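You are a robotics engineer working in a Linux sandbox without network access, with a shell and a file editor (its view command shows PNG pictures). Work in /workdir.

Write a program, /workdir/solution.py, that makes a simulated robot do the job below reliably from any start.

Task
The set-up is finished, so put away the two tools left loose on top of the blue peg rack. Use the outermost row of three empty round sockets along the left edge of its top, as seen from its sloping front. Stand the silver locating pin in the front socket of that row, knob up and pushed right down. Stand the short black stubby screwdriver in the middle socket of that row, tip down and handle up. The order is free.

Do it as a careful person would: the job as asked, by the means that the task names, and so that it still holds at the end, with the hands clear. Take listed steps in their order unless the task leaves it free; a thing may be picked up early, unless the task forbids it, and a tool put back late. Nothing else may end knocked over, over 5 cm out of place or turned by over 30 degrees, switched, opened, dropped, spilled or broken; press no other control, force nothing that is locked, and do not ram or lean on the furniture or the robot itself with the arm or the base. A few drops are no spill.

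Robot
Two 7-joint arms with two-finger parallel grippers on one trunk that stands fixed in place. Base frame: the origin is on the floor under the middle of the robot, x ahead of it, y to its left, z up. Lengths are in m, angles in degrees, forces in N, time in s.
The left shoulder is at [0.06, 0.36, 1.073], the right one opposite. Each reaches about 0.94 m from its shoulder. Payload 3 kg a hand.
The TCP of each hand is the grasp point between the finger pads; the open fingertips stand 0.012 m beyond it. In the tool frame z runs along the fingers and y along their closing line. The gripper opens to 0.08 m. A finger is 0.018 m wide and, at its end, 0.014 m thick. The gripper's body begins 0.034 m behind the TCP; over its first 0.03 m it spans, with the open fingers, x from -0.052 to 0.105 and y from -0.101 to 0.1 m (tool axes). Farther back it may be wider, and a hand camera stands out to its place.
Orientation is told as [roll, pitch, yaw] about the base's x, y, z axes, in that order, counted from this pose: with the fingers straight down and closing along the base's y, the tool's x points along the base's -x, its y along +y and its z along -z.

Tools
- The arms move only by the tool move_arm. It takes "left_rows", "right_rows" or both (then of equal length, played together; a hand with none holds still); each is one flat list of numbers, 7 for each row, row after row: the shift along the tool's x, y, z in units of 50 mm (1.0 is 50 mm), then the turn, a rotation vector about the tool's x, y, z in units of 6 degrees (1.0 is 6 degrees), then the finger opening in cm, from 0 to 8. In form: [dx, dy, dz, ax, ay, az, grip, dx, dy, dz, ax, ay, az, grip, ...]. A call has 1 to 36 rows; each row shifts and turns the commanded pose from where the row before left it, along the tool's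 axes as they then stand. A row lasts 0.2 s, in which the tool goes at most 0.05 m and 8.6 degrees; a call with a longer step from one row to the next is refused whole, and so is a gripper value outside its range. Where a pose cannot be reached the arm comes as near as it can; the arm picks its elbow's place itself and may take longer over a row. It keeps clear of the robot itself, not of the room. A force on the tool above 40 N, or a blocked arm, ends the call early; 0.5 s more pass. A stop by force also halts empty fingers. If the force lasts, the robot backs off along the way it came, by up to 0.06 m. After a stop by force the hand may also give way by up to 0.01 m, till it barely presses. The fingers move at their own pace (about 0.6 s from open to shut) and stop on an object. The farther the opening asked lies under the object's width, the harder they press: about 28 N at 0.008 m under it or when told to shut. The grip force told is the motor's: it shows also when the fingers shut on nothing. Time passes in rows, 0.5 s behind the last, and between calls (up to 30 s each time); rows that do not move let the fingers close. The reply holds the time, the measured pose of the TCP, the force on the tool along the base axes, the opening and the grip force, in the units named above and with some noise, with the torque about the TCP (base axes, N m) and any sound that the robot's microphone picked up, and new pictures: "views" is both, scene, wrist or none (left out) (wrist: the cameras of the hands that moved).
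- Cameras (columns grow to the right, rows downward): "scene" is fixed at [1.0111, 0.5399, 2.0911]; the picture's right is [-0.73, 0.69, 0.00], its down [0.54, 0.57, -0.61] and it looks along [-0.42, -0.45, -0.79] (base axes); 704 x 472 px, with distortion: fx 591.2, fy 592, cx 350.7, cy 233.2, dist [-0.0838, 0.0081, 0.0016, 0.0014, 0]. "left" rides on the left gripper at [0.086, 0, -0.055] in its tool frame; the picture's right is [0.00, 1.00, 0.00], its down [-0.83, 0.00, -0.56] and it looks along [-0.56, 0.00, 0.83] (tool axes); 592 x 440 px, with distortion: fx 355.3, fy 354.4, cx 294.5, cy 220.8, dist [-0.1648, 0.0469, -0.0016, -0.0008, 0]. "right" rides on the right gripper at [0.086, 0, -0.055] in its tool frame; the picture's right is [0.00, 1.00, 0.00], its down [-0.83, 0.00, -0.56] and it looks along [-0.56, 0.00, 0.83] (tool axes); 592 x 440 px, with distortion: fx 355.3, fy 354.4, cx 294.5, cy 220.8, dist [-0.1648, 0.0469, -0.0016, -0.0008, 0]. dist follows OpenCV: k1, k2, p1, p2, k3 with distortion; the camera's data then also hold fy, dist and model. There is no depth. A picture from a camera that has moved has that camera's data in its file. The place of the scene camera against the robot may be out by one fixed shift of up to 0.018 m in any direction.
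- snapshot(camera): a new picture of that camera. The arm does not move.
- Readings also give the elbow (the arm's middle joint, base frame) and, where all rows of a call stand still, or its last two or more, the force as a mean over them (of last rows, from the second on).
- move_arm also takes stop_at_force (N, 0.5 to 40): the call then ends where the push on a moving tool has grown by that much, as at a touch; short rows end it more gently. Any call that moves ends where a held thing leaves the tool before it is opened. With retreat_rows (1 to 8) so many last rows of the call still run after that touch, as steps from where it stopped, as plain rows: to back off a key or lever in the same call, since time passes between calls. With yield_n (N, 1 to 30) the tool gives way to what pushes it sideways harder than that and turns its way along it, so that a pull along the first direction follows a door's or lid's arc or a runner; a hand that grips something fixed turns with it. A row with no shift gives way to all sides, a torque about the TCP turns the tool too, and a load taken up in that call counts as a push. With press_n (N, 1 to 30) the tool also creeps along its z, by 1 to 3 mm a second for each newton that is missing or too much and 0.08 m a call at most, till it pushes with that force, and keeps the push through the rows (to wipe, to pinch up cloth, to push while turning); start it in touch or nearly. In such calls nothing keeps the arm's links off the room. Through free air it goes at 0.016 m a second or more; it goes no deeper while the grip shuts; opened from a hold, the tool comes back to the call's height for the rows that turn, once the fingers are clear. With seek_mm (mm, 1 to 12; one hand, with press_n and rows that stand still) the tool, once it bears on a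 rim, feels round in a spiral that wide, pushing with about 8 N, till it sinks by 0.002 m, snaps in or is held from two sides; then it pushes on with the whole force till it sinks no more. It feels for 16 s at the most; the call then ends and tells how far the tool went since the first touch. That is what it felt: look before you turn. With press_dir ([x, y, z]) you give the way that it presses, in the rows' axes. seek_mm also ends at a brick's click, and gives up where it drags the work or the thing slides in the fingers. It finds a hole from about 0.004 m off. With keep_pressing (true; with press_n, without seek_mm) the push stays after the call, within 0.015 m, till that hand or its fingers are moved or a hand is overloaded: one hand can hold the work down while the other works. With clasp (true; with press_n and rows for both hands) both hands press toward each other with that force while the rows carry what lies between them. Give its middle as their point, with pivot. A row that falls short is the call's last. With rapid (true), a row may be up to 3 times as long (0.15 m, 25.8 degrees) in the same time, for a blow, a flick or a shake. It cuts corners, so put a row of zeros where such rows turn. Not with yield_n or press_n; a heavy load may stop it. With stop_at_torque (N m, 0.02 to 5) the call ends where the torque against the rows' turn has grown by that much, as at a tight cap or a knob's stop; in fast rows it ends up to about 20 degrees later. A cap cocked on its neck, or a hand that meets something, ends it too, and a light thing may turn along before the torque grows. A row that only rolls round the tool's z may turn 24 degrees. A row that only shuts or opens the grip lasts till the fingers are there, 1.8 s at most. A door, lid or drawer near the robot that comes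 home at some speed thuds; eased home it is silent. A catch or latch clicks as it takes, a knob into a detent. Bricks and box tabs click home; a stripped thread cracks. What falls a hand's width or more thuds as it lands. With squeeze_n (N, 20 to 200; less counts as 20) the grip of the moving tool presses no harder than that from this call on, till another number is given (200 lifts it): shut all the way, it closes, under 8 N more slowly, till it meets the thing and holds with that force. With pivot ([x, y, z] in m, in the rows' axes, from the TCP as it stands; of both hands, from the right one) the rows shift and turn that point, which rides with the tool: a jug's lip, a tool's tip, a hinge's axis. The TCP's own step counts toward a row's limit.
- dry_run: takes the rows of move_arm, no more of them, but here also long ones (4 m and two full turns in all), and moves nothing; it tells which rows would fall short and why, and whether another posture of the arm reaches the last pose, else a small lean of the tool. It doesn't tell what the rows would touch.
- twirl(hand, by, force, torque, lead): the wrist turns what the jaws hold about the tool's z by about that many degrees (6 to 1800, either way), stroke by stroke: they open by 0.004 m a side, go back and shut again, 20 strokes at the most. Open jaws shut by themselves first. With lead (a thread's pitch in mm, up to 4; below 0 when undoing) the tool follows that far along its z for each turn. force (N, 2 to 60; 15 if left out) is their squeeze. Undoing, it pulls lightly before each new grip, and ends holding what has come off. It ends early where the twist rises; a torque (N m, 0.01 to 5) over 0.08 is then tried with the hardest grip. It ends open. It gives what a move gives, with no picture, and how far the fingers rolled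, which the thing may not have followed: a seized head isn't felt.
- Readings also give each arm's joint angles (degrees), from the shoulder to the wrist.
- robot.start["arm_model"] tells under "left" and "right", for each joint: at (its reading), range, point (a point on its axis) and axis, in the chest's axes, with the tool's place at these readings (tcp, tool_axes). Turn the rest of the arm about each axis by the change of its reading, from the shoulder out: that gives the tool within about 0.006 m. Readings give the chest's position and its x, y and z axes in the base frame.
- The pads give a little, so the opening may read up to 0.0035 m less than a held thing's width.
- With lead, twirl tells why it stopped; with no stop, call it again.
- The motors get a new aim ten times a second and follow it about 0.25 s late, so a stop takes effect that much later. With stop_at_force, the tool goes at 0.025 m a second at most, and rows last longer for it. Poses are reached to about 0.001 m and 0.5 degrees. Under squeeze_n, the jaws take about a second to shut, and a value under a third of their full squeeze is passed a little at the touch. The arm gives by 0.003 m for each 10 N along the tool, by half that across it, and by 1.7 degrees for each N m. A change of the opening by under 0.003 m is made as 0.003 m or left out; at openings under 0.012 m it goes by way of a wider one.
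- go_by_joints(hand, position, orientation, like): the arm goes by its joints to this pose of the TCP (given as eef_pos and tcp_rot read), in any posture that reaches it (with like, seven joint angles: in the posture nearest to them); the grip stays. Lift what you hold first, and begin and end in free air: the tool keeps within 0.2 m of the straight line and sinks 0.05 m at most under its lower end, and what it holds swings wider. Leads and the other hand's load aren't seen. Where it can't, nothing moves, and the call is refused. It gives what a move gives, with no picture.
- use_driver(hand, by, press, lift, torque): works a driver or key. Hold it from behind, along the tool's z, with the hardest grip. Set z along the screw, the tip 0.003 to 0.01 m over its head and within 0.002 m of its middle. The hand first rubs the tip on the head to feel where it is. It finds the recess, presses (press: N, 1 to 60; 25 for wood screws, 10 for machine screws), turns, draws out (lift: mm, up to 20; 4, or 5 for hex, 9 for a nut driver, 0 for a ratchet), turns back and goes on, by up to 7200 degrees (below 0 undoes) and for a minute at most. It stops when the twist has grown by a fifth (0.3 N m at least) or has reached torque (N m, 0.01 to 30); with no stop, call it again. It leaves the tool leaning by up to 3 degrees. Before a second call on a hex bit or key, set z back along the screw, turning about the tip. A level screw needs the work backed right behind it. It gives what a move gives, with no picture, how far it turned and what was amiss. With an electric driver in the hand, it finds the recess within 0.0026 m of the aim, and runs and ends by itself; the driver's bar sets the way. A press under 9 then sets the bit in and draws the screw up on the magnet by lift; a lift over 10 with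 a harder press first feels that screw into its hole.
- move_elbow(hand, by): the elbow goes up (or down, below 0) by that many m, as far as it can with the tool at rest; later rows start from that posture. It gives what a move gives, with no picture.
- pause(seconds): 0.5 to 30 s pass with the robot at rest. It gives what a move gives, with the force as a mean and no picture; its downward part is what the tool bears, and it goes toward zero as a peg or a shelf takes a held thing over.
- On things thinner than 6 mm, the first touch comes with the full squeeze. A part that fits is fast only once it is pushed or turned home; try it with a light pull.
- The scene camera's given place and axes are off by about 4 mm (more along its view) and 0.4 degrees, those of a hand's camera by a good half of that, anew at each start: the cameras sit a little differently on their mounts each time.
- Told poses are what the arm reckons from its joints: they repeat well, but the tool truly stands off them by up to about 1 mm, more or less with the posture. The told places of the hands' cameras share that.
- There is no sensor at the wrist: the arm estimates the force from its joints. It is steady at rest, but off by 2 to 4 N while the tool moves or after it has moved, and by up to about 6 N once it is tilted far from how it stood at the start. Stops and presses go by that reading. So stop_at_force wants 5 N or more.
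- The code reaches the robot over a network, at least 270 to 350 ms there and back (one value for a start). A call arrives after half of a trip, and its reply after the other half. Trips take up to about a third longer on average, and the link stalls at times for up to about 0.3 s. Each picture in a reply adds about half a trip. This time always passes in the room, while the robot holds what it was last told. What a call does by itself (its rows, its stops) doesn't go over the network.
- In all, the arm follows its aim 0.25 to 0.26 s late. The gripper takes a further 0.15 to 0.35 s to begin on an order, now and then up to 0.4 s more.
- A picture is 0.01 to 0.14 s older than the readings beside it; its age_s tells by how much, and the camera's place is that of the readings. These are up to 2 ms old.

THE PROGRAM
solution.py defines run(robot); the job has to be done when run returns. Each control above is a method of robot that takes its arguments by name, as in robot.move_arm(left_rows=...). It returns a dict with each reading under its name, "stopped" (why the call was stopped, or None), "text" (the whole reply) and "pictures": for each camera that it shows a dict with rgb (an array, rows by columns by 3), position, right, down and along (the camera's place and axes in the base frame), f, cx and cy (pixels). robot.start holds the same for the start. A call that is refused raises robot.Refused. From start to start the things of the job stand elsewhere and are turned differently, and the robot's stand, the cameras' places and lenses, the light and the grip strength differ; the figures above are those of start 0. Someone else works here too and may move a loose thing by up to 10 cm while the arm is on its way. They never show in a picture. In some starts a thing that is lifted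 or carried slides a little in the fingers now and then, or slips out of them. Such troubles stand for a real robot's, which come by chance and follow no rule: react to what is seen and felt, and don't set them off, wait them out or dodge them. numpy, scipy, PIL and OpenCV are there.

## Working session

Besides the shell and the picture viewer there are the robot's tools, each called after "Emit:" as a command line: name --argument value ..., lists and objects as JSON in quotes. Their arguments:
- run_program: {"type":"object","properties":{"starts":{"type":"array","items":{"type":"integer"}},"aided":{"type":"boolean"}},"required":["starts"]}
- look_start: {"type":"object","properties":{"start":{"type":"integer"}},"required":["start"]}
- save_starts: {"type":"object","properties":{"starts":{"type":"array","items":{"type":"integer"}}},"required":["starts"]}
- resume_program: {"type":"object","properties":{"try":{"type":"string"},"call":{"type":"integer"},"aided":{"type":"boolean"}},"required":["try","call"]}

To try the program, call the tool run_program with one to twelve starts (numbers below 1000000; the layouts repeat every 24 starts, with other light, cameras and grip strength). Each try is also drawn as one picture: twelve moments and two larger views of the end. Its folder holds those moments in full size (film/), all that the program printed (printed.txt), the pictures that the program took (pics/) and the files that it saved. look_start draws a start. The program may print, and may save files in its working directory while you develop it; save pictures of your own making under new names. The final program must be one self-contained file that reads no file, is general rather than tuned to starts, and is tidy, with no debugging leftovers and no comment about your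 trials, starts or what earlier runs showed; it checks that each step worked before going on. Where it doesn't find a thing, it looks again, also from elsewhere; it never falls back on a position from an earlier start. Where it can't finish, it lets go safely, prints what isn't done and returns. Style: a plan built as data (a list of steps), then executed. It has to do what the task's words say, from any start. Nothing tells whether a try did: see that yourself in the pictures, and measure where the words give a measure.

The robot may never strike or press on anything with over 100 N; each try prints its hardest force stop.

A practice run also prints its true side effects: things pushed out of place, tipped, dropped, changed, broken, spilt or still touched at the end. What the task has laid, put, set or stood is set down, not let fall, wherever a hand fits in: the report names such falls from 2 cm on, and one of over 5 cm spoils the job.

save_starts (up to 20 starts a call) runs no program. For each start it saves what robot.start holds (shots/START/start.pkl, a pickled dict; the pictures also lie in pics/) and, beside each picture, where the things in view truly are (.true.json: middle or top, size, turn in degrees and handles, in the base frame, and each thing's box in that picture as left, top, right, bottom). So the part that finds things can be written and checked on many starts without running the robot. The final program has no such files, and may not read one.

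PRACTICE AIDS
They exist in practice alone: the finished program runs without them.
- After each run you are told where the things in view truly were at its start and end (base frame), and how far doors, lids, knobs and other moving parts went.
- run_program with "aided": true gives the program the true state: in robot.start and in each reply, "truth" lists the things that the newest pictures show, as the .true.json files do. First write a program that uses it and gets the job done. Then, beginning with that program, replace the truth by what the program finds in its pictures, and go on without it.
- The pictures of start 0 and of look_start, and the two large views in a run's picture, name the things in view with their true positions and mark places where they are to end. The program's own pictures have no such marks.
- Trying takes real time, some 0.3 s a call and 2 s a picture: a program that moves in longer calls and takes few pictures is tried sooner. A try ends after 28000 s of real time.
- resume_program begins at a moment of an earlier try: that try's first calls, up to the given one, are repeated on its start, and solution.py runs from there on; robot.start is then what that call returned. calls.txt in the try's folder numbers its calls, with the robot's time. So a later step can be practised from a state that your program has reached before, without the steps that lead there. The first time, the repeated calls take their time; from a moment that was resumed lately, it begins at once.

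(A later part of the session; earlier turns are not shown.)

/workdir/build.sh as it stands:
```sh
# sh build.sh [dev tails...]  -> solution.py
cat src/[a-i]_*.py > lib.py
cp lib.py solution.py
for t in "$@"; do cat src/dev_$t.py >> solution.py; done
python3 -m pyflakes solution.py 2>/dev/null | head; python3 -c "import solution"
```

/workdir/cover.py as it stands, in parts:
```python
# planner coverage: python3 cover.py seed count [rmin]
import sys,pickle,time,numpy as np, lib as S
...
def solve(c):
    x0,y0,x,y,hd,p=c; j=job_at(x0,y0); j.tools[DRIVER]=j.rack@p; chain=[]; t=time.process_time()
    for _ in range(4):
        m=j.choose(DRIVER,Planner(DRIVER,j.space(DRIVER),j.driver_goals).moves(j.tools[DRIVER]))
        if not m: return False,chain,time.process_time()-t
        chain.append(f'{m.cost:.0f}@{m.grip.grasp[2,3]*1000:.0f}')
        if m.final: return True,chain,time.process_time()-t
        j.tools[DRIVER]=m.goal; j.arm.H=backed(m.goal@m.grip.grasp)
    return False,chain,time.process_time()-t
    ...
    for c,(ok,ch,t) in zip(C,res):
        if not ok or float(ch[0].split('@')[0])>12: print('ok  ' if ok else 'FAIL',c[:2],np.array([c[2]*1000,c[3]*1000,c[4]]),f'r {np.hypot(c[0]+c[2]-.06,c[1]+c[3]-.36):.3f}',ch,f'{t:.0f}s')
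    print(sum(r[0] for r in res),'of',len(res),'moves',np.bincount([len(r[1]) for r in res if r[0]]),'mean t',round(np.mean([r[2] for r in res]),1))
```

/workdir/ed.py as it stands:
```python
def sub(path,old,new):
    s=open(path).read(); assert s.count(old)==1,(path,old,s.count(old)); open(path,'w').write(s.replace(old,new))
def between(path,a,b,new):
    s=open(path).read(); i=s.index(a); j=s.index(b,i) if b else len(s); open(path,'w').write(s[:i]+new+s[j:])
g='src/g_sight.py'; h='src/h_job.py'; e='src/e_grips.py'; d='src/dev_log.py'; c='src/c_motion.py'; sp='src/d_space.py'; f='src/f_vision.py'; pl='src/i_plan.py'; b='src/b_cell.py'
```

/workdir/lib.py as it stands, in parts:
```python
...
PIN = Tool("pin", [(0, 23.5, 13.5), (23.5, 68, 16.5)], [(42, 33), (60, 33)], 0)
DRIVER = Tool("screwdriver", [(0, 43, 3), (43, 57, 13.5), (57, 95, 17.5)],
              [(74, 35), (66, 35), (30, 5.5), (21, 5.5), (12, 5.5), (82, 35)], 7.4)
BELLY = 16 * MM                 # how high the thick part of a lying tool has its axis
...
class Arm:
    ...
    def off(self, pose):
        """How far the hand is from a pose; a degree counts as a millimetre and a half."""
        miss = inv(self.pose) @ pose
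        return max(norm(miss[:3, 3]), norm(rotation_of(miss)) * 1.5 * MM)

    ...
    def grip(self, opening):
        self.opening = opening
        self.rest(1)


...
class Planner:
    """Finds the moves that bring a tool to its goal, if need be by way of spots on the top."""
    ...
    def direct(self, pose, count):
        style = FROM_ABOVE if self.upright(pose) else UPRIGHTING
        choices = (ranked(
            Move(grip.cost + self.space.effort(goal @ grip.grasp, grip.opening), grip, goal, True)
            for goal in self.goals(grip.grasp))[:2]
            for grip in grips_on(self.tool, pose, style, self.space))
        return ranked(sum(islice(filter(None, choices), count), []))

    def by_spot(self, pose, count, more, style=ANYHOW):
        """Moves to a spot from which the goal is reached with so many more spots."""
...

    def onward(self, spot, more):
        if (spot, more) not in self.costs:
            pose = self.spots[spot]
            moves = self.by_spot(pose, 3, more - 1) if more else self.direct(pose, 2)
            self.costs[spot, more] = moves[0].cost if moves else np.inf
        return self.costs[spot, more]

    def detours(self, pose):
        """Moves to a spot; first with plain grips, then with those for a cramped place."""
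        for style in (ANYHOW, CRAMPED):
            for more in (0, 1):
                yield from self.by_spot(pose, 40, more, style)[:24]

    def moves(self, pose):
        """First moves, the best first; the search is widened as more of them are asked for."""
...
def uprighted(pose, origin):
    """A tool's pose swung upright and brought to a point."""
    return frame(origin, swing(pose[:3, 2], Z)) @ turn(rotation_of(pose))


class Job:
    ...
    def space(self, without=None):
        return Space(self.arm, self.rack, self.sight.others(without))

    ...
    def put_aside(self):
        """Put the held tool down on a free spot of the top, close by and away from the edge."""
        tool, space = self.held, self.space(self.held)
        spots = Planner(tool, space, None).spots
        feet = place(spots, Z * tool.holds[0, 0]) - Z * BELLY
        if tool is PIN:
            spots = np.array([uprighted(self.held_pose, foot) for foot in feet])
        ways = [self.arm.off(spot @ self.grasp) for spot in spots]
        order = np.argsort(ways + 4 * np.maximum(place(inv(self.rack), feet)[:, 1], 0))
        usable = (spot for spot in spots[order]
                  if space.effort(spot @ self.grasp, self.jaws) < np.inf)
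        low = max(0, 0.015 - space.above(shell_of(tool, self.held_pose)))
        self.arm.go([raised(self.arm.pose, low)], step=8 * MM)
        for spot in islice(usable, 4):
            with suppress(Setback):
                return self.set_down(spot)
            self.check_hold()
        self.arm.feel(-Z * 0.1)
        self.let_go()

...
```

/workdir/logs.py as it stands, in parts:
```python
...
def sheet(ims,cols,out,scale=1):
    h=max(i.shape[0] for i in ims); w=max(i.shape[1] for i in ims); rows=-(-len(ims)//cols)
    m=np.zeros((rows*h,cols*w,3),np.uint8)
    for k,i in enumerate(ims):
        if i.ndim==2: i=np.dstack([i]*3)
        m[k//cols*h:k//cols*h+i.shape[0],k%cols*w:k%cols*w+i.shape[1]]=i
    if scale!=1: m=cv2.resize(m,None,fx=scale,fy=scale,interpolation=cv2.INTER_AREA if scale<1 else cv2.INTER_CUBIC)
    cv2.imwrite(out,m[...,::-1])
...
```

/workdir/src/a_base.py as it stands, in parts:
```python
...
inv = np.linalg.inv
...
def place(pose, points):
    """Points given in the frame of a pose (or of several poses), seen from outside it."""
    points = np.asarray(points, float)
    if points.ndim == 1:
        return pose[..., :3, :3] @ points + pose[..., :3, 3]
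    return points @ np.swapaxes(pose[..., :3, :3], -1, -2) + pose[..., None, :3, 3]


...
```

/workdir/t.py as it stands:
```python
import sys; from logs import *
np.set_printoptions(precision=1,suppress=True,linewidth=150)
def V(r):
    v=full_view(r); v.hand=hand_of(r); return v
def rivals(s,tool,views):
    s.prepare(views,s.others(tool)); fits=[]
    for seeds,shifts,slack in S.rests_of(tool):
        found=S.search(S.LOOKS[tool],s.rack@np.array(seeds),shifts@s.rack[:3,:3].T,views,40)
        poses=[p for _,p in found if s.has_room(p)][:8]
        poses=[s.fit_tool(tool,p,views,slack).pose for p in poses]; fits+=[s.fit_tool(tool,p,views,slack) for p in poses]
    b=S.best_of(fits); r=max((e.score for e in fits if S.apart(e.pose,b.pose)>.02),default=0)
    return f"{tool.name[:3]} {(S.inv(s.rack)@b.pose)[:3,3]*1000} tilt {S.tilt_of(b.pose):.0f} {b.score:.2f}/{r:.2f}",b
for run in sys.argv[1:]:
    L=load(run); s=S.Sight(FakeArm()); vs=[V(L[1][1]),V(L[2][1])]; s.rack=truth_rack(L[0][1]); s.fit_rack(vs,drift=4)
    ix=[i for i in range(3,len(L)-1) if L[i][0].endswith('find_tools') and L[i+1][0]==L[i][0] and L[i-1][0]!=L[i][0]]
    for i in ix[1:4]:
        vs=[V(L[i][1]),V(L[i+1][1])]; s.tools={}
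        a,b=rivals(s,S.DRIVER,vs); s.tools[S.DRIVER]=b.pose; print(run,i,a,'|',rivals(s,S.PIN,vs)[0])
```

Emit:
run_program --starts '[138,140,141,142,143,122]' --aided false

```text
start 138: the program ran to its end; ended at 210 s after 99 calls; force stops 0; side effects: none; picture: runs/047_start138/film.png
truly, at the start (base frame, m): aluminium locating pin middle [0.747, 0.158, 1.084], turned -19.0 degrees; front end socket top [0.701, 0.2, 1.024], turned -90.0 degrees; stubby screwdriver middle [0.857, 0.197, 1.066], turned 106.0 degrees; centre end socket top [0.801, 0.2, 1.024], turned -90.0 degrees; black tube clamp screw middle [0.559, -0.016, 1.33], turned to 0.0 degrees (shut -540.0, open 4680.0); black tube clamp screw middle [0.574, -0.095, 1.334], turned to 0.0 degrees (shut -360.0, open 4860.0); black tube clamp screw middle [0.567, -0.205, 1.331], turned to 0.0 degrees (shut -630.0, open 4590.0); black tube clamp head middle [0.567, -0.023, 1.194], turned to -0.0 degrees (shut -166.0, open 174.0); black tube clamp head middle [0.578, -0.098, 1.197], turned to -0.0 degrees (shut -169.0, open 171.0); black tube clamp pad middle [0.57, -0.025, 1.154], slid to 0.0 (shut -0.007, open 0.053); black tube clamp pad middle [0.58, -0.099, 1.158], slid to 0.0 (shut -0.005, open 0.054); black tube clamp head middle [0.572, -0.204, 1.196], turned to 0.0 degrees (shut -170.0, open 170.0); black tube clamp screw middle [0.568, -0.291, 1.329], turned to 0.0 degrees (shut -810.0, open 4410.0); black tube clamp pad middle [0.574, -0.204, 1.155], slid to 0.0 (shut -0.008, open 0.052); black tube clamp arm middle [0.694, -0.001, 1.201], slid to 0.0 (shut -0.083, open 0.087); black tube clamp head middle [0.572, -0.297, 1.196], turned to -0.0 degrees (shut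 -168.0, open 172.0)
truly, at the end (base frame, m): aluminium locating pin middle [0.701, 0.2, 1.06], turned 41.0 degrees; front end socket top [0.701, 0.2, 1.024], turned -90.0 degrees; stubby screwdriver middle [0.786, 0.196, 1.072], turned 105.0 degrees; centre end socket top [0.801, 0.2, 1.024], turned -90.0 degrees; locking bolt head middle [0.701, 0.1, 1.097], turned to -0.0 degrees (shut 0.0, open 360.0); locking bolt head middle [0.801, 0.1, 1.097], turned to -0.0 degrees (shut 0.0, open 360.0); locking bolt middle [0.701, 0.1, 1.051], turned -60.0 degrees; black tube clamp arm middle [0.694, -0.001, 1.201], slid to 0.0 (shut -0.083, open 0.087); black tube clamp middle [0.696, -0.001, 1.124], turned -80.0 degrees; locking bolt middle [0.801, 0.1, 1.051], turned -60.0 degrees; black tube clamp screw middle [0.559, -0.016, 1.33], turned to 0.0 degrees (shut -540.0, open 4680.0); black tube clamp head middle [0.83, -0.009, 1.2], turned to -0.0 degrees (shut -168.0, open 172.0); black tube clamp screw middle [0.574, -0.095, 1.334], turned to 0.0 degrees (shut -360.0, open 4860.0); black tube clamp pad middle [0.83, -0.01, 1.154], slid to 0.0 (shut -0.012, open 0.046); locking bolt head middle [0.801, 0.0, 1.097], turned to -0.0 degrees (shut 0.0, open 360.0); black tube clamp screw middle [0.829, -0.004, 1.33], turned to 0.0 degrees (shut -1080.0, open 4140.0)
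truly, parts that move: black tube clamp screw turns from -540 (shut) to 4680 (open) degrees: 0 at the start, 0 to 0 on the way, 0 at the end; black tube clamp screw turns from -360 (shut) to 4860 (open) degrees: 0 at the start, 0 to 0 on the way, 0 at the end; black tube clamp screw turns from -630 (shut) to 4590 (open) degrees: 0 at the start, 0 to 0 on the way, 0 at the end; black tube clamp head turns from -166 (shut) to 174 (open) degrees: -0 at the start, -0 to -0 on the way, -0 at the end; black tube clamp head turns from -169 (shut) to 171 (open) degrees: -0 at the start, -0 to -0 on the way, -0 at the end; black tube clamp pad slides from -7 (shut) to 53 (open) mm: 0 at the start, 0 to 0 on the way, 0 at the end; black tube clamp pad slides from -5 (shut) to 54 (open) mm: 0 at the start, 0 to 0 on the way, 0 at the end; black tube clamp head turns from -170 (shut) to 170 (open) degrees: 0 at the start, 0 to 0 on the way, 0 at the end
Done: the pin and the screwdriver stand in their sockets.

start 140: the program ran to its end; ended at 229 s after 112 calls; force stops 0; side effects: none; picture: runs/047_start140/film.png
truly, at the start (base frame, m): aluminium locating pin middle [0.755, 0.225, 1.084], turned 155.0 degrees; front end socket top [0.701, 0.2, 1.024], turned -90.0 degrees; stubby screwdriver middle [0.856, 0.203, 1.066], turned 146.0 degrees; centre end socket top [0.801, 0.2, 1.024], turned -90.0 degrees; black tube clamp screw middle [0.559, -0.016, 1.33], turned to 0.0 degrees (shut -540.0, open 4680.0); black tube clamp screw middle [0.574, -0.095, 1.334], turned to 0.0 degrees (shut -360.0, open 4860.0); black tube clamp screw middle [0.567, -0.205, 1.331], turned to 0.0 degrees (shut -630.0, open 4590.0); black tube clamp head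 middle [0.567, -0.023, 1.194], turned to -0.0 degrees (shut -166.0, open 174.0); black tube clamp head middle [0.578, -0.098, 1.197], turned to -0.0 degrees (shut -169.0, open 171.0); black tube clamp pad middle [0.57, -0.025, 1.154], slid to 0.0 (shut -0.007, open 0.053); black tube clamp pad middle [0.58, -0.099, 1.158], slid to 0.0 (shut -0.005, open 0.054); black tube clamp head middle [0.572, -0.204, 1.196], turned to 0.0 degrees (shut -170.0, open 170.0); black tube clamp screw middle [0.568, -0.292, 1.329], turned to 0.0 degrees (shut -810.0, open 4410.0); black tube clamp pad middle [0.574, -0.204, 1.155], slid to 0.0 (shut -0.008, open 0.052); black tube clamp arm middle [0.694, -0.001, 1.201], slid to 0.0 (shut -0.083, open 0.087); black tube clamp head middle [0.572, -0.297, 1.196], turned to -0.0 degrees (shut -168.0, open 172.0)
truly, at the end (base frame, m): aluminium locating pin middle [0.701, 0.2, 1.06], turned 155.0 degrees; front end socket top [0.701, 0.2, 1.024], turned -90.0 degrees; stubby screwdriver middle [0.786, 0.195, 1.072], turned 101.0 degrees; centre end socket top [0.801, 0.2, 1.024], turned -90.0 degrees; black tube clamp screw middle [0.559, -0.016, 1.33], turned to 0.0 degrees (shut -540.0, open 4680.0); locking bolt head middle [0.701, 0.1, 1.097], turned to -0.0 degrees (shut 0.0, open 360.0); black tube clamp screw middle [0.574, -0.095, 1.334], turned to 0.0 degrees (shut -360.0, open 4860.0); locking bolt head middle [0.801, 0.1, 1.097], turned to -0.0 degrees (shut 0.0, open 360.0); locking bolt middle [0.701, 0.1, 1.051], turned -60.0 degrees; black tube clamp arm middle [0.694, -0.001, 1.201], slid to 0.0 (shut -0.083, open 0.087); black tube clamp screw middle [0.567, -0.205, 1.331], turned to 0.0 degrees (shut -630.0, open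 4590.0); black tube clamp middle [0.696, -0.001, 1.124], turned -80.0 degrees; locking bolt middle [0.801, 0.1, 1.051], turned -60.0 degrees; black tube clamp head middle [0.567, -0.023, 1.194], turned to -0.0 degrees (shut -166.0, open 174.0); black tube clamp head middle [0.578, -0.098, 1.197], turned to -0.0 degrees (shut -169.0, open 171.0); black tube clamp head middle [0.83, -0.009, 1.2], turned to -0.0 degrees (shut -168.0, open 172.0)
truly, parts that move: black tube clamp screw turns from -540 (shut) to 4680 (open) degrees: 0 at the start, 0 to 0 on the way, 0 at the end; black tube clamp screw turns from -360 (shut) to 4860 (open) degrees: 0 at the start, 0 to 0 on the way, 0 at the end; black tube clamp screw turns from -630 (shut) to 4590 (open) degrees: 0 at the start, 0 to 0 on the way, 0 at the end; black tube clamp head turns from -166 (shut) to 174 (open) degrees: -0 at the start, -0 to -0 on the way, -0 at the end; black tube clamp head turns from -169 (shut) to 171 (open) degrees: -0 at the start, -0 to -0 on the way, -0 at the end; black tube clamp pad slides from -7 (shut) to 53 (open) mm: 0 at the start, 0 to 0 on the way, 0 at the end; black tube clamp pad slides from -5 (shut) to 54 (open) mm: 0 at the start, 0 to 0 on the way, 0 at the end; black tube clamp head turns from -170 (shut) to 170 (open) degrees: 0 at the start, 0 to 0 on the way, 0 at the end
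Done: the pin and the screwdriver stand in their sockets.

start 141: the program ran to its end; ended at 203 s after 98 calls; force stops 0; side effects: none; picture: runs/047_start141/film.png
truly, at the start (base frame, m): aluminium locating pin middle [0.726, 0.005, 1.084], turned -161.0 degrees; front end socket top [0.651, 0.05, 1.024], turned -90.0 degrees; stubby screwdriver middle [0.819, 0.062, 1.066], turned 120.0 degrees; centre end socket top [0.751, 0.05, 1.024], turned -90.0 degrees; black tube clamp screw middle [0.509, -0.166, 1.33], turned to 0.0 degrees (shut -540.0, open 4680.0); black tube clamp screw middle [0.524, -0.245, 1.334], turned to 0.0 degrees (shut -360.0, open 4860.0); black tube clamp screw middle [0.517, -0.355, 1.331], turned to 0.0 degrees (shut -630.0, open 4590.0); black tube clamp head middle [0.517, -0.173, 1.194], turned to -0.0 degrees (shut -166.0, open 174.0); black tube clamp head middle [0.528, -0.248, 1.197], turned to -0.0 degrees (shut -169.0, open 171.0); black tube clamp pad middle [0.52, -0.175, 1.154], slid to 0.0 (shut -0.007, open 0.053); black tube clamp pad middle [0.53, -0.249, 1.158], slid to 0.0 (shut -0.005, open 0.054); black tube clamp arm middle [0.644, -0.151, 1.201], slid to 0.0 (shut -0.083, open 0.087); black tube clamp head middle [0.522, -0.354, 1.196], turned to 0.0 degrees (shut -170.0, open 170.0); black tube clamp screw middle [0.518, -0.441, 1.329], turned to 0.0 degrees (shut -810.0, open 4410.0); black tube clamp arm middle [0.657, -0.25, 1.201], slid to 0.0 (shut -0.073, open 0.097); black tube clamp pad middle [0.524, -0.354, 1.155], slid to 0.0 (shut -0.008, open 0.052)
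truly, at the end (base frame, m): aluminium locating pin middle [0.651, 0.05, 1.06], turned -161.0 degrees; front end socket top [0.651, 0.05, 1.024], turned -90.0 degrees; stubby screwdriver middle [0.737, 0.046, 1.072], turned 99.0 degrees; centre end socket top [0.751, 0.05, 1.024], turned -90.0 degrees; black tube clamp screw middle [0.509, -0.166, 1.33], turned to 0.0 degrees (shut -540.0, open 4680.0); black tube clamp screw middle [0.524, -0.245, 1.334], turned to 0.0 degrees (shut -360.0, open 4860.0); locking bolt head middle [0.651, -0.05, 1.097], turned to -0.0 degrees (shut 0.0, open 360.0); locking bolt head middle [0.751, -0.05, 1.097], turned to -0.0 degrees (shut 0.0, open 360.0); black tube clamp screw middle [0.517, -0.355, 1.331], turned to 0.0 degrees (shut -630.0, open 4590.0); locking bolt middle [0.651, -0.05, 1.051], turned -60.0 degrees; black tube clamp arm middle [0.644, -0.151, 1.201], slid to 0.0 (shut -0.083, open 0.087); black tube clamp head middle [0.517, -0.173, 1.194], turned to -0.0 degrees (shut -166.0, open 174.0); black tube clamp head middle [0.528, -0.248, 1.197], turned to -0.0 degrees (shut -169.0, open 171.0); black tube clamp middle [0.646, -0.151, 1.124], turned -80.0 degrees; locking bolt middle [0.751, -0.05, 1.051], turned -60.0 degrees; black tube clamp pad middle [0.52, -0.175, 1.154], slid to 0.0 (shut -0.007, open 0.053)
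truly, parts that move: black tube clamp screw turns from -540 (shut) to 4680 (open) degrees: 0 at the start, 0 to 0 on the way, 0 at the end; black tube clamp screw turns from -360 (shut) to 4860 (open) degrees: 0 at the start, 0 to 0 on the way, 0 at the end; black tube clamp screw turns from -630 (shut) to 4590 (open) degrees: 0 at the start, 0 to 0 on the way, 0 at the end; black tube clamp head turns from -166 (shut) to 174 (open) degrees: -0 at the start, -0 to -0 on the way, -0 at the end; black tube clamp head turns from -169 (shut) to 171 (open) degrees: -0 at the start, -0 to -0 on the way, -0 at the end; black tube clamp pad slides from -7 (shut) to 53 (open) mm: 0 at the start, 0 to 0 on the way, 0 at the end; black tube clamp pad slides from -5 (shut) to 54 (open) mm: 0 at the start, 0 to 0 on the way, 0 at the end; black tube clamp arm slides from -83 (shut) to 87 (open) mm: 0 at the start, 0 to 0 on the way, 0 at the end
Done: the pin and the screwdriver stand in their sockets.

start 142: the program ran to its end; ended at 219 s after 106 calls; force stops 0; side effects: none; picture: runs/047_start142/film.png
truly, at the start (base frame, m): aluminium locating pin middle [0.701, 0.171, 1.084], turned 68.0 degrees; front end socket top [0.651, 0.15, 1.024], turned -90.0 degrees; stubby screwdriver middle [0.841, 0.092, 1.066], turned -17.0 degrees; centre end socket top [0.751, 0.15, 1.024], turned -90.0 degrees; black tube clamp screw middle [0.509, -0.066, 1.33], turned to 0.0 degrees (shut -540.0, open 4680.0); black tube clamp screw middle [0.524, -0.145, 1.334], turned to 0.0 degrees (shut -360.0, open 4860.0); black tube clamp screw middle [0.517, -0.255, 1.331], turned to 0.0 degrees (shut -630.0, open 4590.0); black tube clamp head middle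 [0.517, -0.073, 1.194], turned to -0.0 degrees (shut -166.0, open 174.0); black tube clamp head middle [0.528, -0.148, 1.197], turned to -0.0 degrees (shut -169.0, open 171.0); black tube clamp pad middle [0.53, -0.149, 1.158], slid to 0.0 (shut -0.005, open 0.054); black tube clamp pad middle [0.52, -0.075, 1.154], slid to 0.0 (shut -0.007, open 0.053); black tube clamp head middle [0.522, -0.254, 1.196], turned to 0.0 degrees (shut -170.0, open 170.0); black tube clamp screw middle [0.518, -0.341, 1.329], turned to 0.0 degrees (shut -810.0, open 4410.0); black tube clamp pad middle [0.524, -0.254, 1.155], slid to 0.0 (shut -0.008, open 0.052); black tube clamp head middle [0.522, -0.347, 1.196], turned to -0.0 degrees (shut -168.0, open 172.0); black tube clamp arm middle [0.644, -0.051, 1.201], slid to 0.0 (shut -0.083, open 0.087)
truly, at the end (base frame, m): aluminium locating pin middle [0.651, 0.15, 1.06], turned 68.0 degrees; front end socket top [0.651, 0.15, 1.024], turned -90.0 degrees; stubby screwdriver middle [0.737, 0.146, 1.072], turned 87.0 degrees; centre end socket top [0.751, 0.15, 1.024], turned -90.0 degrees; black tube clamp screw middle [0.509, -0.066, 1.33], turned to 0.0 degrees (shut -540.0, open 4680.0); black tube clamp screw middle [0.524, -0.145, 1.334], turned to 0.0 degrees (shut -360.0, open 4860.0); locking bolt head middle [0.651, 0.05, 1.097], turned to -0.0 degrees (shut 0.0, open 360.0); black tube clamp screw middle [0.517, -0.255, 1.331], turned to 0.0 degrees (shut -630.0, open 4590.0); locking bolt head middle [0.751, 0.05, 1.097], turned to -0.0 degrees (shut 0.0, open 360.0); black tube clamp arm middle [0.644, -0.051, 1.201], slid to 0.0 (shut -0.083, open 0.087); locking bolt middle [0.651, 0.05, 1.051], turned -60.0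 degrees; black tube clamp head middle [0.517, -0.073, 1.194], turned to -0.0 degrees (shut -166.0, open 174.0); black tube clamp head middle [0.528, -0.148, 1.197], turned to -0.0 degrees (shut -169.0, open 171.0); black tube clamp middle [0.646, -0.051, 1.124], turned -80.0 degrees; locking bolt middle [0.751, 0.05, 1.051], turned -60.0 degrees; black tube clamp pad middle [0.53, -0.149, 1.158], slid to 0.0 (shut -0.005, open 0.054)
truly, parts that move: black tube clamp screw turns from -540 (shut) to 4680 (open) degrees: 0 at the start, 0 to 0 on the way, 0 at the end; black tube clamp screw turns from -360 (shut) to 4860 (open) degrees: 0 at the start, 0 to 0 on the way, 0 at the end; black tube clamp screw turns from -630 (shut) to 4590 (open) degrees: 0 at the start, 0 to 0 on the way, 0 at the end; black tube clamp head turns from -166 (shut) to 174 (open) degrees: -0 at the start, -0 to -0 on the way, -0 at the end; black tube clamp head turns from -169 (shut) to 171 (open) degrees: -0 at the start, -0 to -0 on the way, -0 at the end; black tube clamp pad slides from -5 (shut) to 54 (open) mm: 0 at the start, 0 to 0 on the way, 0 at the end; black tube clamp pad slides from -7 (shut) to 53 (open) mm: 0 at the start, 0 to 0 on the way, 0 at the end; black tube clamp head turns from -170 (shut) to 170 (open) degrees: 0 at the start, 0 to 0 on the way, 0 at the end
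Not yet the screwdriver stood in the middle socket: stopped in row 10 (left hand): the held thing left the tool; the commanded pose is now the measured one
Done: the pin and the screwdriver stand in their sockets.

start 143: the program ran to its end; ended at 494 s after 217 calls; force stops 0; side effects: none; picture: runs/047_start143/film.png
truly, at the start (base frame, m): aluminium locating pin middle [0.798, 0.184, 1.084], turned -14.0 degrees; front end socket top [0.701, 0.15, 1.024], turned -90.0 degrees; stubby screwdriver middle [0.864, 0.145, 1.066], turned 100.0 degrees; centre end socket top [0.801, 0.15, 1.024], turned -90.0 degrees; black tube clamp screw middle [0.559, -0.066, 1.33], turned to 0.0 degrees (shut -540.0, open 4680.0); black tube clamp screw middle [0.574, -0.145, 1.334], turned to 0.0 degrees (shut -360.0, open 4860.0); black tube clamp head middle [0.567, -0.073, 1.194], turned to -0.0 degrees (shut -166.0, open 174.0); black tube clamp head middle [0.578, -0.148, 1.197], turned to -0.0 degrees (shut -169.0, open 171.0); black tube clamp screw middle [0.567, -0.255, 1.331], turned to 0.0 degrees (shut -630.0, open 4590.0); black tube clamp pad middle [0.58, -0.149, 1.158], slid to 0.0 (shut -0.005, open 0.054); black tube clamp pad middle [0.57, -0.075, 1.154], slid to 0.0 (shut -0.007, open 0.053); black tube clamp head middle [0.572, -0.254, 1.196], turned to 0.0 degrees (shut -170.0, open 170.0); black tube clamp pad middle [0.574, -0.254, 1.155], slid to 0.0 (shut -0.008, open 0.052); black tube clamp screw middle [0.568, -0.341, 1.329], turned to 0.0 degrees (shut -810.0, open 4410.0); black tube clamp arm middle [0.694, -0.051, 1.201], slid to 0.0 (shut -0.083, open 0.087); black tube clamp arm middle [0.707, -0.15, 1.201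], slid to 0.0 (shut -0.073, open 0.097)
truly, at the end (base frame, m): aluminium locating pin middle [0.701, 0.15, 1.06], turned 48.0 degrees; front end socket top [0.701, 0.15, 1.024], turned -90.0 degrees; stubby screwdriver middle [0.79, 0.14, 1.072], turned -38.0 degrees; centre end socket top [0.801, 0.15, 1.024], turned -90.0 degrees; black tube clamp screw middle [0.559, -0.066, 1.33], turned to 0.0 degrees (shut -540.0, open 4680.0); black tube clamp screw middle [0.574, -0.145, 1.334], turned to 0.0 degrees (shut -360.0, open 4860.0); black tube clamp head middle [0.567, -0.073, 1.194], turned to -0.0 degrees (shut -166.0, open 174.0); black tube clamp head middle [0.578, -0.148, 1.197], turned to -0.0 degrees (shut -169.0, open 171.0); black tube clamp screw middle [0.567, -0.255, 1.331], turned to 0.0 degrees (shut -630.0, open 4590.0); locking bolt head middle [0.701, 0.05, 1.097], turned to -0.0 degrees (shut 0.0, open 360.0); black tube clamp pad middle [0.58, -0.149, 1.158], slid to 0.0 (shut -0.005, open 0.054); black tube clamp pad middle [0.57, -0.075, 1.154], slid to 0.0 (shut -0.007, open 0.053); locking bolt head middle [0.801, 0.05, 1.097], turned to -0.0 degrees (shut 0.0, open 360.0); black tube clamp head middle [0.572, -0.254, 1.196], turned to 0.0 degrees (shut -170.0, open 170.0); locking bolt middle [0.701, 0.05, 1.051], turned -60.0 degrees; black tube clamp arm middle [0.694, -0.051, 1.201], slid to 0.0 (shut -0.083, open 0.087)
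truly, parts that move: black tube clamp screw turns from -540 (shut) to 4680 (open) degrees: 0 at the start, 0 to 0 on the way, 0 at the end; black tube clamp screw turns from -360 (shut) to 4860 (open) degrees: 0 at the start, 0 to 0 on the way, 0 at the end; black tube clamp head turns from -166 (shut) to 174 (open) degrees: -0 at the start, -0 to -0 on the way, -0 at the end; black tube clamp head turns from -169 (shut) to 171 (open) degrees: -0 at the start, -0 to -0 on the way, -0 at the end; black tube clamp screw turns from -630 (shut) to 4590 (open) degrees: 0 at the start, 0 to 0 on the way, 0 at the end; black tube clamp pad slides from -5 (shut) to 54 (open) mm: 0 at the start, 0 to 0 on the way, 0 at the end; black tube clamp pad slides from -7 (shut) to 53 (open) mm: 0 at the start, 0 to 0 on the way, 0 at the end; black tube clamp head turns from -170 (shut) to 170 (open) degrees: 0 at the start, 0 to 0 on the way, 0 at the end
Not yet the screwdriver stood in the middle socket: stopped in row 3 (left hand): the held thing left the tool; the commanded pose is now the measured one
Not yet the screwdriver stood in the middle socket: the check has failed
Done: the pin and the screwdriver stand in their sockets.

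start 122: the program ran to its end; ended at 286 s after 125 calls; force stops 0; side effects: none; picture: runs/047_start122/film.png
truly, at the start (base frame, m): aluminium locating pin middle [0.725, 0.228, 1.084], turned -7.0 degrees; front end socket top [0.701, 0.2, 1.024], turned -90.0 degrees; stubby screwdriver middle [0.854, 0.193, 1.066], turned -158.0 degrees; centre end socket top [0.801, 0.2, 1.024], turned -90.0 degrees; black tube clamp screw middle [0.559, -0.016, 1.33], turned to 0.0 degrees (shut -540.0, open 4680.0); black tube clamp screw middle [0.574, -0.095, 1.334], turned to 0.0 degrees (shut -360.0, open 4860.0); black tube clamp screw middle [0.567, -0.205, 1.331], turned to 0.0 degrees (shut -630.0, open 4590.0); black tube clamp head middle [0.567, -0.023, 1.194], turned to -0.0 degrees (shut -166.0, open 174.0); black tube clamp head middle [0.578, -0.098, 1.197], turned to -0.0 degrees (shut -169.0, open 171.0); black tube clamp pad middle [0.57, -0.025, 1.154], slid to 0.0 (shut -0.007, open 0.053); black tube clamp pad middle [0.58, -0.099, 1.158], slid to 0.0 (shut -0.005, open 0.054); black tube clamp head middle [0.572, -0.204, 1.196], turned to 0.0 degrees (shut -170.0, open 170.0); black tube clamp screw middle [0.568, -0.291, 1.329], turned to 0.0 degrees (shut -810.0, open 4410.0); black tube clamp pad middle [0.574, -0.204, 1.155], slid to 0.0 (shut -0.008, open 0.052); black tube clamp arm middle [0.694, -0.001, 1.201], slid to 0.0 (shut -0.083, open 0.087); black tube clamp head middle [0.572, -0.297, 1.196], turned to -0.0 degrees (shut -168.0, open 172.0)
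truly, at the end (base frame, m): aluminium locating pin middle [0.701, 0.2, 1.06], turned -8.0 degrees; front end socket top [0.701, 0.2, 1.024], turned -90.0 degrees; stubby screwdriver middle [0.787, 0.195, 1.072], turned 105.0 degrees; centre end socket top [0.801, 0.2, 1.024], turned -90.0 degrees; locking bolt head middle [0.701, 0.1, 1.097], turned to -0.0 degrees (shut 0.0, open 360.0); locking bolt head middle [0.801, 0.1, 1.097], turned to -0.0 degrees (shut 0.0, open 360.0); locking bolt middle [0.701, 0.1, 1.051], turned -60.0 degrees; black tube clamp arm middle [0.694, -0.001, 1.201], slid to 0.0 (shut -0.083, open 0.087); locking bolt middle [0.801, 0.1, 1.051], turned -60.0 degrees; black tube clamp middle [0.696, -0.001, 1.124], turned -80.0 degrees; black tube clamp screw middle [0.559, -0.016, 1.33], turned to 0.0 degrees (shut -540.0, open 4680.0); black tube clamp screw middle [0.574, -0.095, 1.334], turned to 0.0 degrees (shut -360.0, open 4860.0); black tube clamp head middle [0.83, -0.009, 1.2], turned to -0.0 degrees (shut -168.0, open 172.0); black tube clamp pad middle [0.83, -0.01, 1.154], slid to 0.0 (shut -0.012, open 0.046); locking bolt head middle [0.801, 0.0, 1.097], turned to -0.0 degrees (shut 0.0, open 360.0); black tube clamp screw middle [0.829, -0.004, 1.33], turned to 0.0 degrees (shut -1080.0, open 4140.0)
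truly, parts that move: black tube clamp screw turns from -540 (shut) to 4680 (open) degrees: 0 at the start, 0 to 0 on the way, 0 at the end; black tube clamp screw turns from -360 (shut) to 4860 (open) degrees: 0 at the start, 0 to 0 on the way, 0 at the end; black tube clamp screw turns from -630 (shut) to 4590 (open) degrees: 0 at the start, 0 to 0 on the way, 0 at the end; black tube clamp head turns from -166 (shut) to 174 (open) degrees: -0 at the start, -0 to -0 on the way, -0 at the end; black tube clamp head turns from -169 (shut) to 171 (open) degrees: -0 at the start, -0 to -0 on the way, -0 at the end; black tube clamp pad slides from -7 (shut) to 53 (open) mm: 0 at the start, 0 to 0 on the way, 0 at the end; black tube clamp pad slides from -5 (shut) to 54 (open) mm: 0 at the start, 0 to 0 on the way, 0 at the end; black tube clamp head turns from -170 (shut) to 170 (open) degrees: 0 at the start, 0 to 0 on the way, 0 at the end
Not yet the screwdriver stood in the middle socket: the screwdriver is no longer where it was
Done: the pin and the screwdriver stand in their sockets.
```

```bash
cd /workdir; python3 - <<'EOF'
from logs import *
import cv2, glob, os
ims=[]
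P=sorted(glob.glob('runs/047_start143/pics/*_left.png'))
print(len(P),[os.path.basename(p)[:3] for p in P])
for p in P[9:33]:
    im=cv2.imread(p)[:,:,::-1].copy(); cv2.putText(im,os.path.basename(p)[:3],(10,45),0,1.6,(255,0,0),3); ims.append(im)
sheet(ims,6,'m.png',0.45)
EOF
```

```text
34 ['000', '002', '006', '010', '015', '023', '027', '038', '049', '056', '073', '076', '082', '095', '102', '105', '110', '124', '131', '134', '139', '146', '149', '151', '189', '192', '197', '209', '213', '220', '223', '225', '252', '255']
```

View /workdir/m.png

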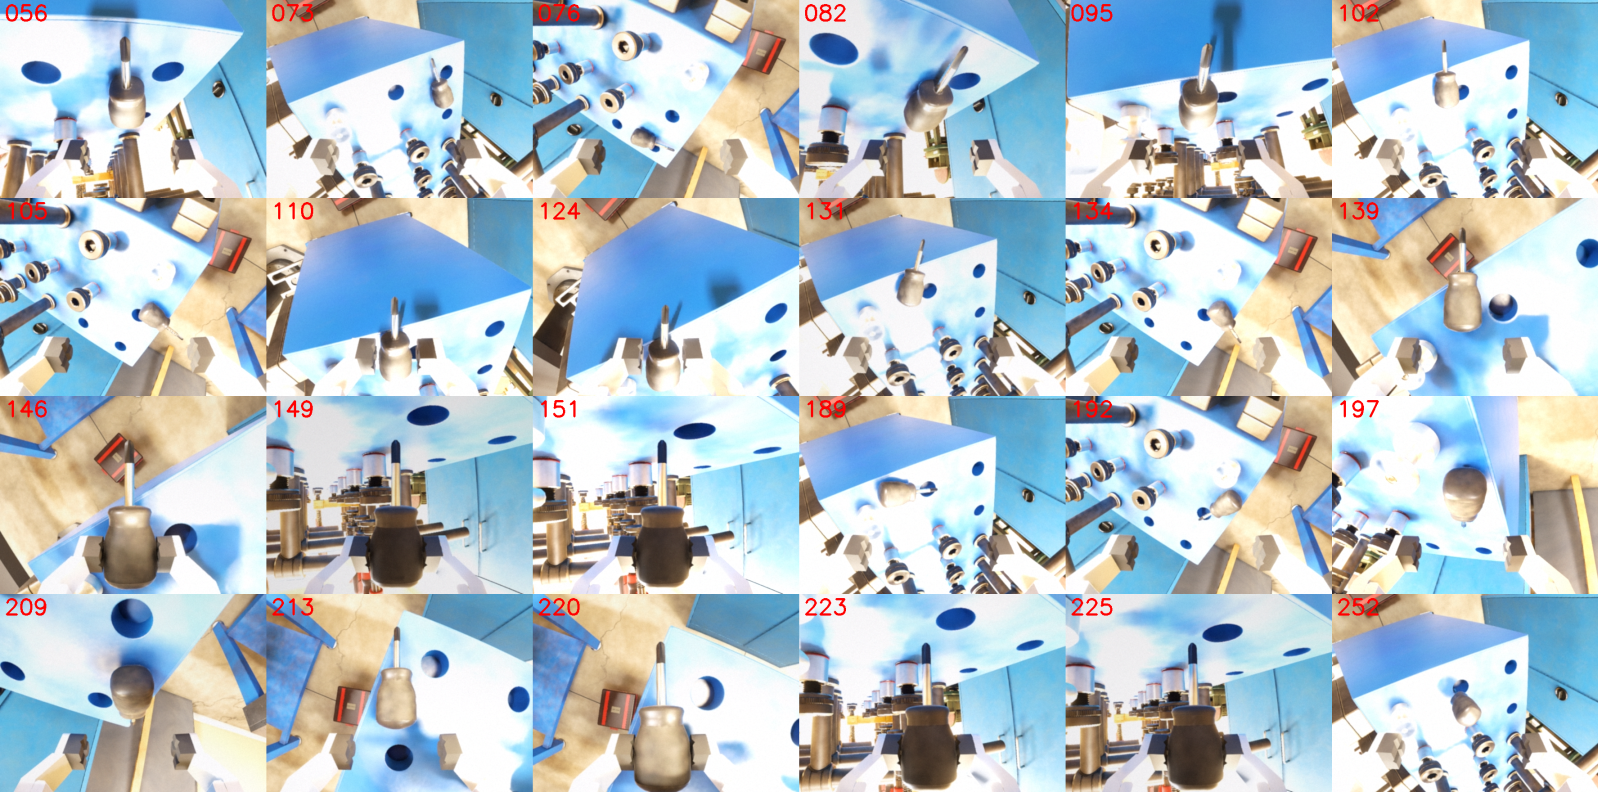

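```bash
cd /workdir && python3 - <<'EOF'
from ed import *
sub(e,'''    def onward(self, spot, more):
        if (spot, more) not in self.costs:
            pose = self.spots[spot]
            moves = self.by_spot(pose, 3, more - 1) if more else self.direct(pose, 2)
            self.costs[spot, more] = moves[0].cost if moves else np.inf
        return self.costs[spot, more]
''','''    def onward(self, spot, more):
        """The cost of laying the tool on a spot and of going on from there."""
        if (spot, more) not in self.costs:
            pose = self.spots[spot]
            moves = self.by_spot(pose, 3, more - 1) if more else self.direct(pose, 2)
            self.costs[spot, more] = moves[0].cost + self.risk(pose) if moves else np.inf
        return self.costs[spot, more]

    def risk(self, pose):
        """The cost of lying near the edge; it is highest where the tool would roll toward it."""
        pose = self.space.into_rack @ pose
        nearness = max(0, place(pose, Z * self.tool.holds[0, 0])[1]) / 0.011
        return nearness * (1 + 2 * abs(pose[0, 2]))
''')
sub(h,'''        spots = Planner(tool, space, None).spots
        feet = place(spots, Z * tool.holds[0, 0]) - Z * BELLY
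        if tool is PIN:
            spots = np.array([uprighted(self.held_pose, foot) for foot in feet])
        ways = [self.arm.off(spot @ self.grasp) for spot in spots]
        order = np.argsort(ways + 4 * np.maximum(place(inv(self.rack), feet)[:, 1], 0))
''','''        planner = Planner(tool, space, None)
        spots, risks = planner.spots, [planner.risk(spot) for spot in planner.spots]
        if tool is PIN:
            feet = place(spots, Z * tool.holds[0, 0]) - Z * BELLY
            spots = np.array([uprighted(self.held_pose, foot) for foot in feet])
        order = np.argsort([25 * self.arm.off(spot @ self.grasp) + risk
                            for spot, risk in zip(spots, risks)])
''')
s=open('cover.py').read()
s=s.replace("""chain.append(f'{m.cost:.0f}@{m.grip.grasp[2,3]*1000:.0f}')""","""chain.append(f'{m.cost:.0f}@{m.grip.grasp[2,3]*1000:.0f}'+('' if m.final or (r:=Planner.risk(type('P',(),dict(space=j.space(),tool=DRIVER)),m.goal))<.1 else f'E{r:.0f}'))""")
s=s.replace("if not ok or float(ch[0].split('@')[0])>12:","if not ok or len(ch)>2 or any('E' in c and c[-1]>'3' for c in ch):")
s=s.replace("'mean t'","'edge',sum('E' in ''.join(r[1]) for r in res),'mean t'")
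open('cover.py','w').write(s)
EOF
sh build.sh; export OMP_NUM_THREADS=1 OPENBLAS_NUM_THREADS=1; time python3 cover.py 0 80 0.76
```

```text
ok   (0.701, 0.15) [102.  26. 279.] r 0.766 ['17@13E4', '6@75'] 17s
ok   (0.701, 0.1) [124. -34. 346.] r 0.820 ['32@75', '14@75E3', '1@75'] 17s
FAIL (0.701, 0.1) [124. -67. 357.] r 0.832 [] 19s
ok   (0.601, 0.2) [ 216. -104.  307.] r 0.802 ['12@66', '5@74', '1@75'] 34s
FAIL (0.651, 0.2) [ 188. -102.  211.] r 0.822 [] 15s
ok   (0.701, 0.1) [87.  5. 29.] r 0.771 ['16@75E4', '6@75'] 22s
ok   (0.651, 0.05) [180.   3. 275.] r 0.830 ['18@75E4', '2@75'] 16s
ok   (0.701, 0.2) [166. -45. 295.] r 0.832 ['17@22', '9@75', '1@75'] 16s
ok   (0.701, 0.1) [ 93.  -4. 332.] r 0.780 ['18@75E4', '6@75'] 18s
ok   (0.701, 0.2) [118. -31. 292.] r 0.783 ['16@22E4', '5@75'] 17s
78 of 80 moves [ 0 21 54  3] edge 20 mean t 5.7
real	3m51.007s
user	7m36.295s
sys	0m0.606s
```

```bash
cd /workdir && sh build.sh && awk 'length>100{print FNR": "$0}' solution.py; cp solution.py final_v3.py; python3 - <<'EOF'
import ast,re
s=open('/workdir/solution.py').read(); t=ast.parse(s)
defs=[n.name for n in ast.walk(t) if isinstance(n,(ast.FunctionDef,ast.ClassDef))]
defs+=[x.id for n in t.body if isinstance(n,ast.Assign) for tt in n.targets for x in ast.walk(tt) if isinstance(x,ast.Name)]
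defs+=[a.asname or a.name for n in t.body if isinstance(n,(ast.Import,ast.ImportFrom)) for a in n.names]
print('unused:',[d for d in set(defs) if len(re.findall(r'\b'+d+r'\b',s))<2], 'lines',s.count('\n'), re.findall(r'truth|pickle|open\(',s))
EOF
```

```text
unused: ['run'] lines 1316 []
```

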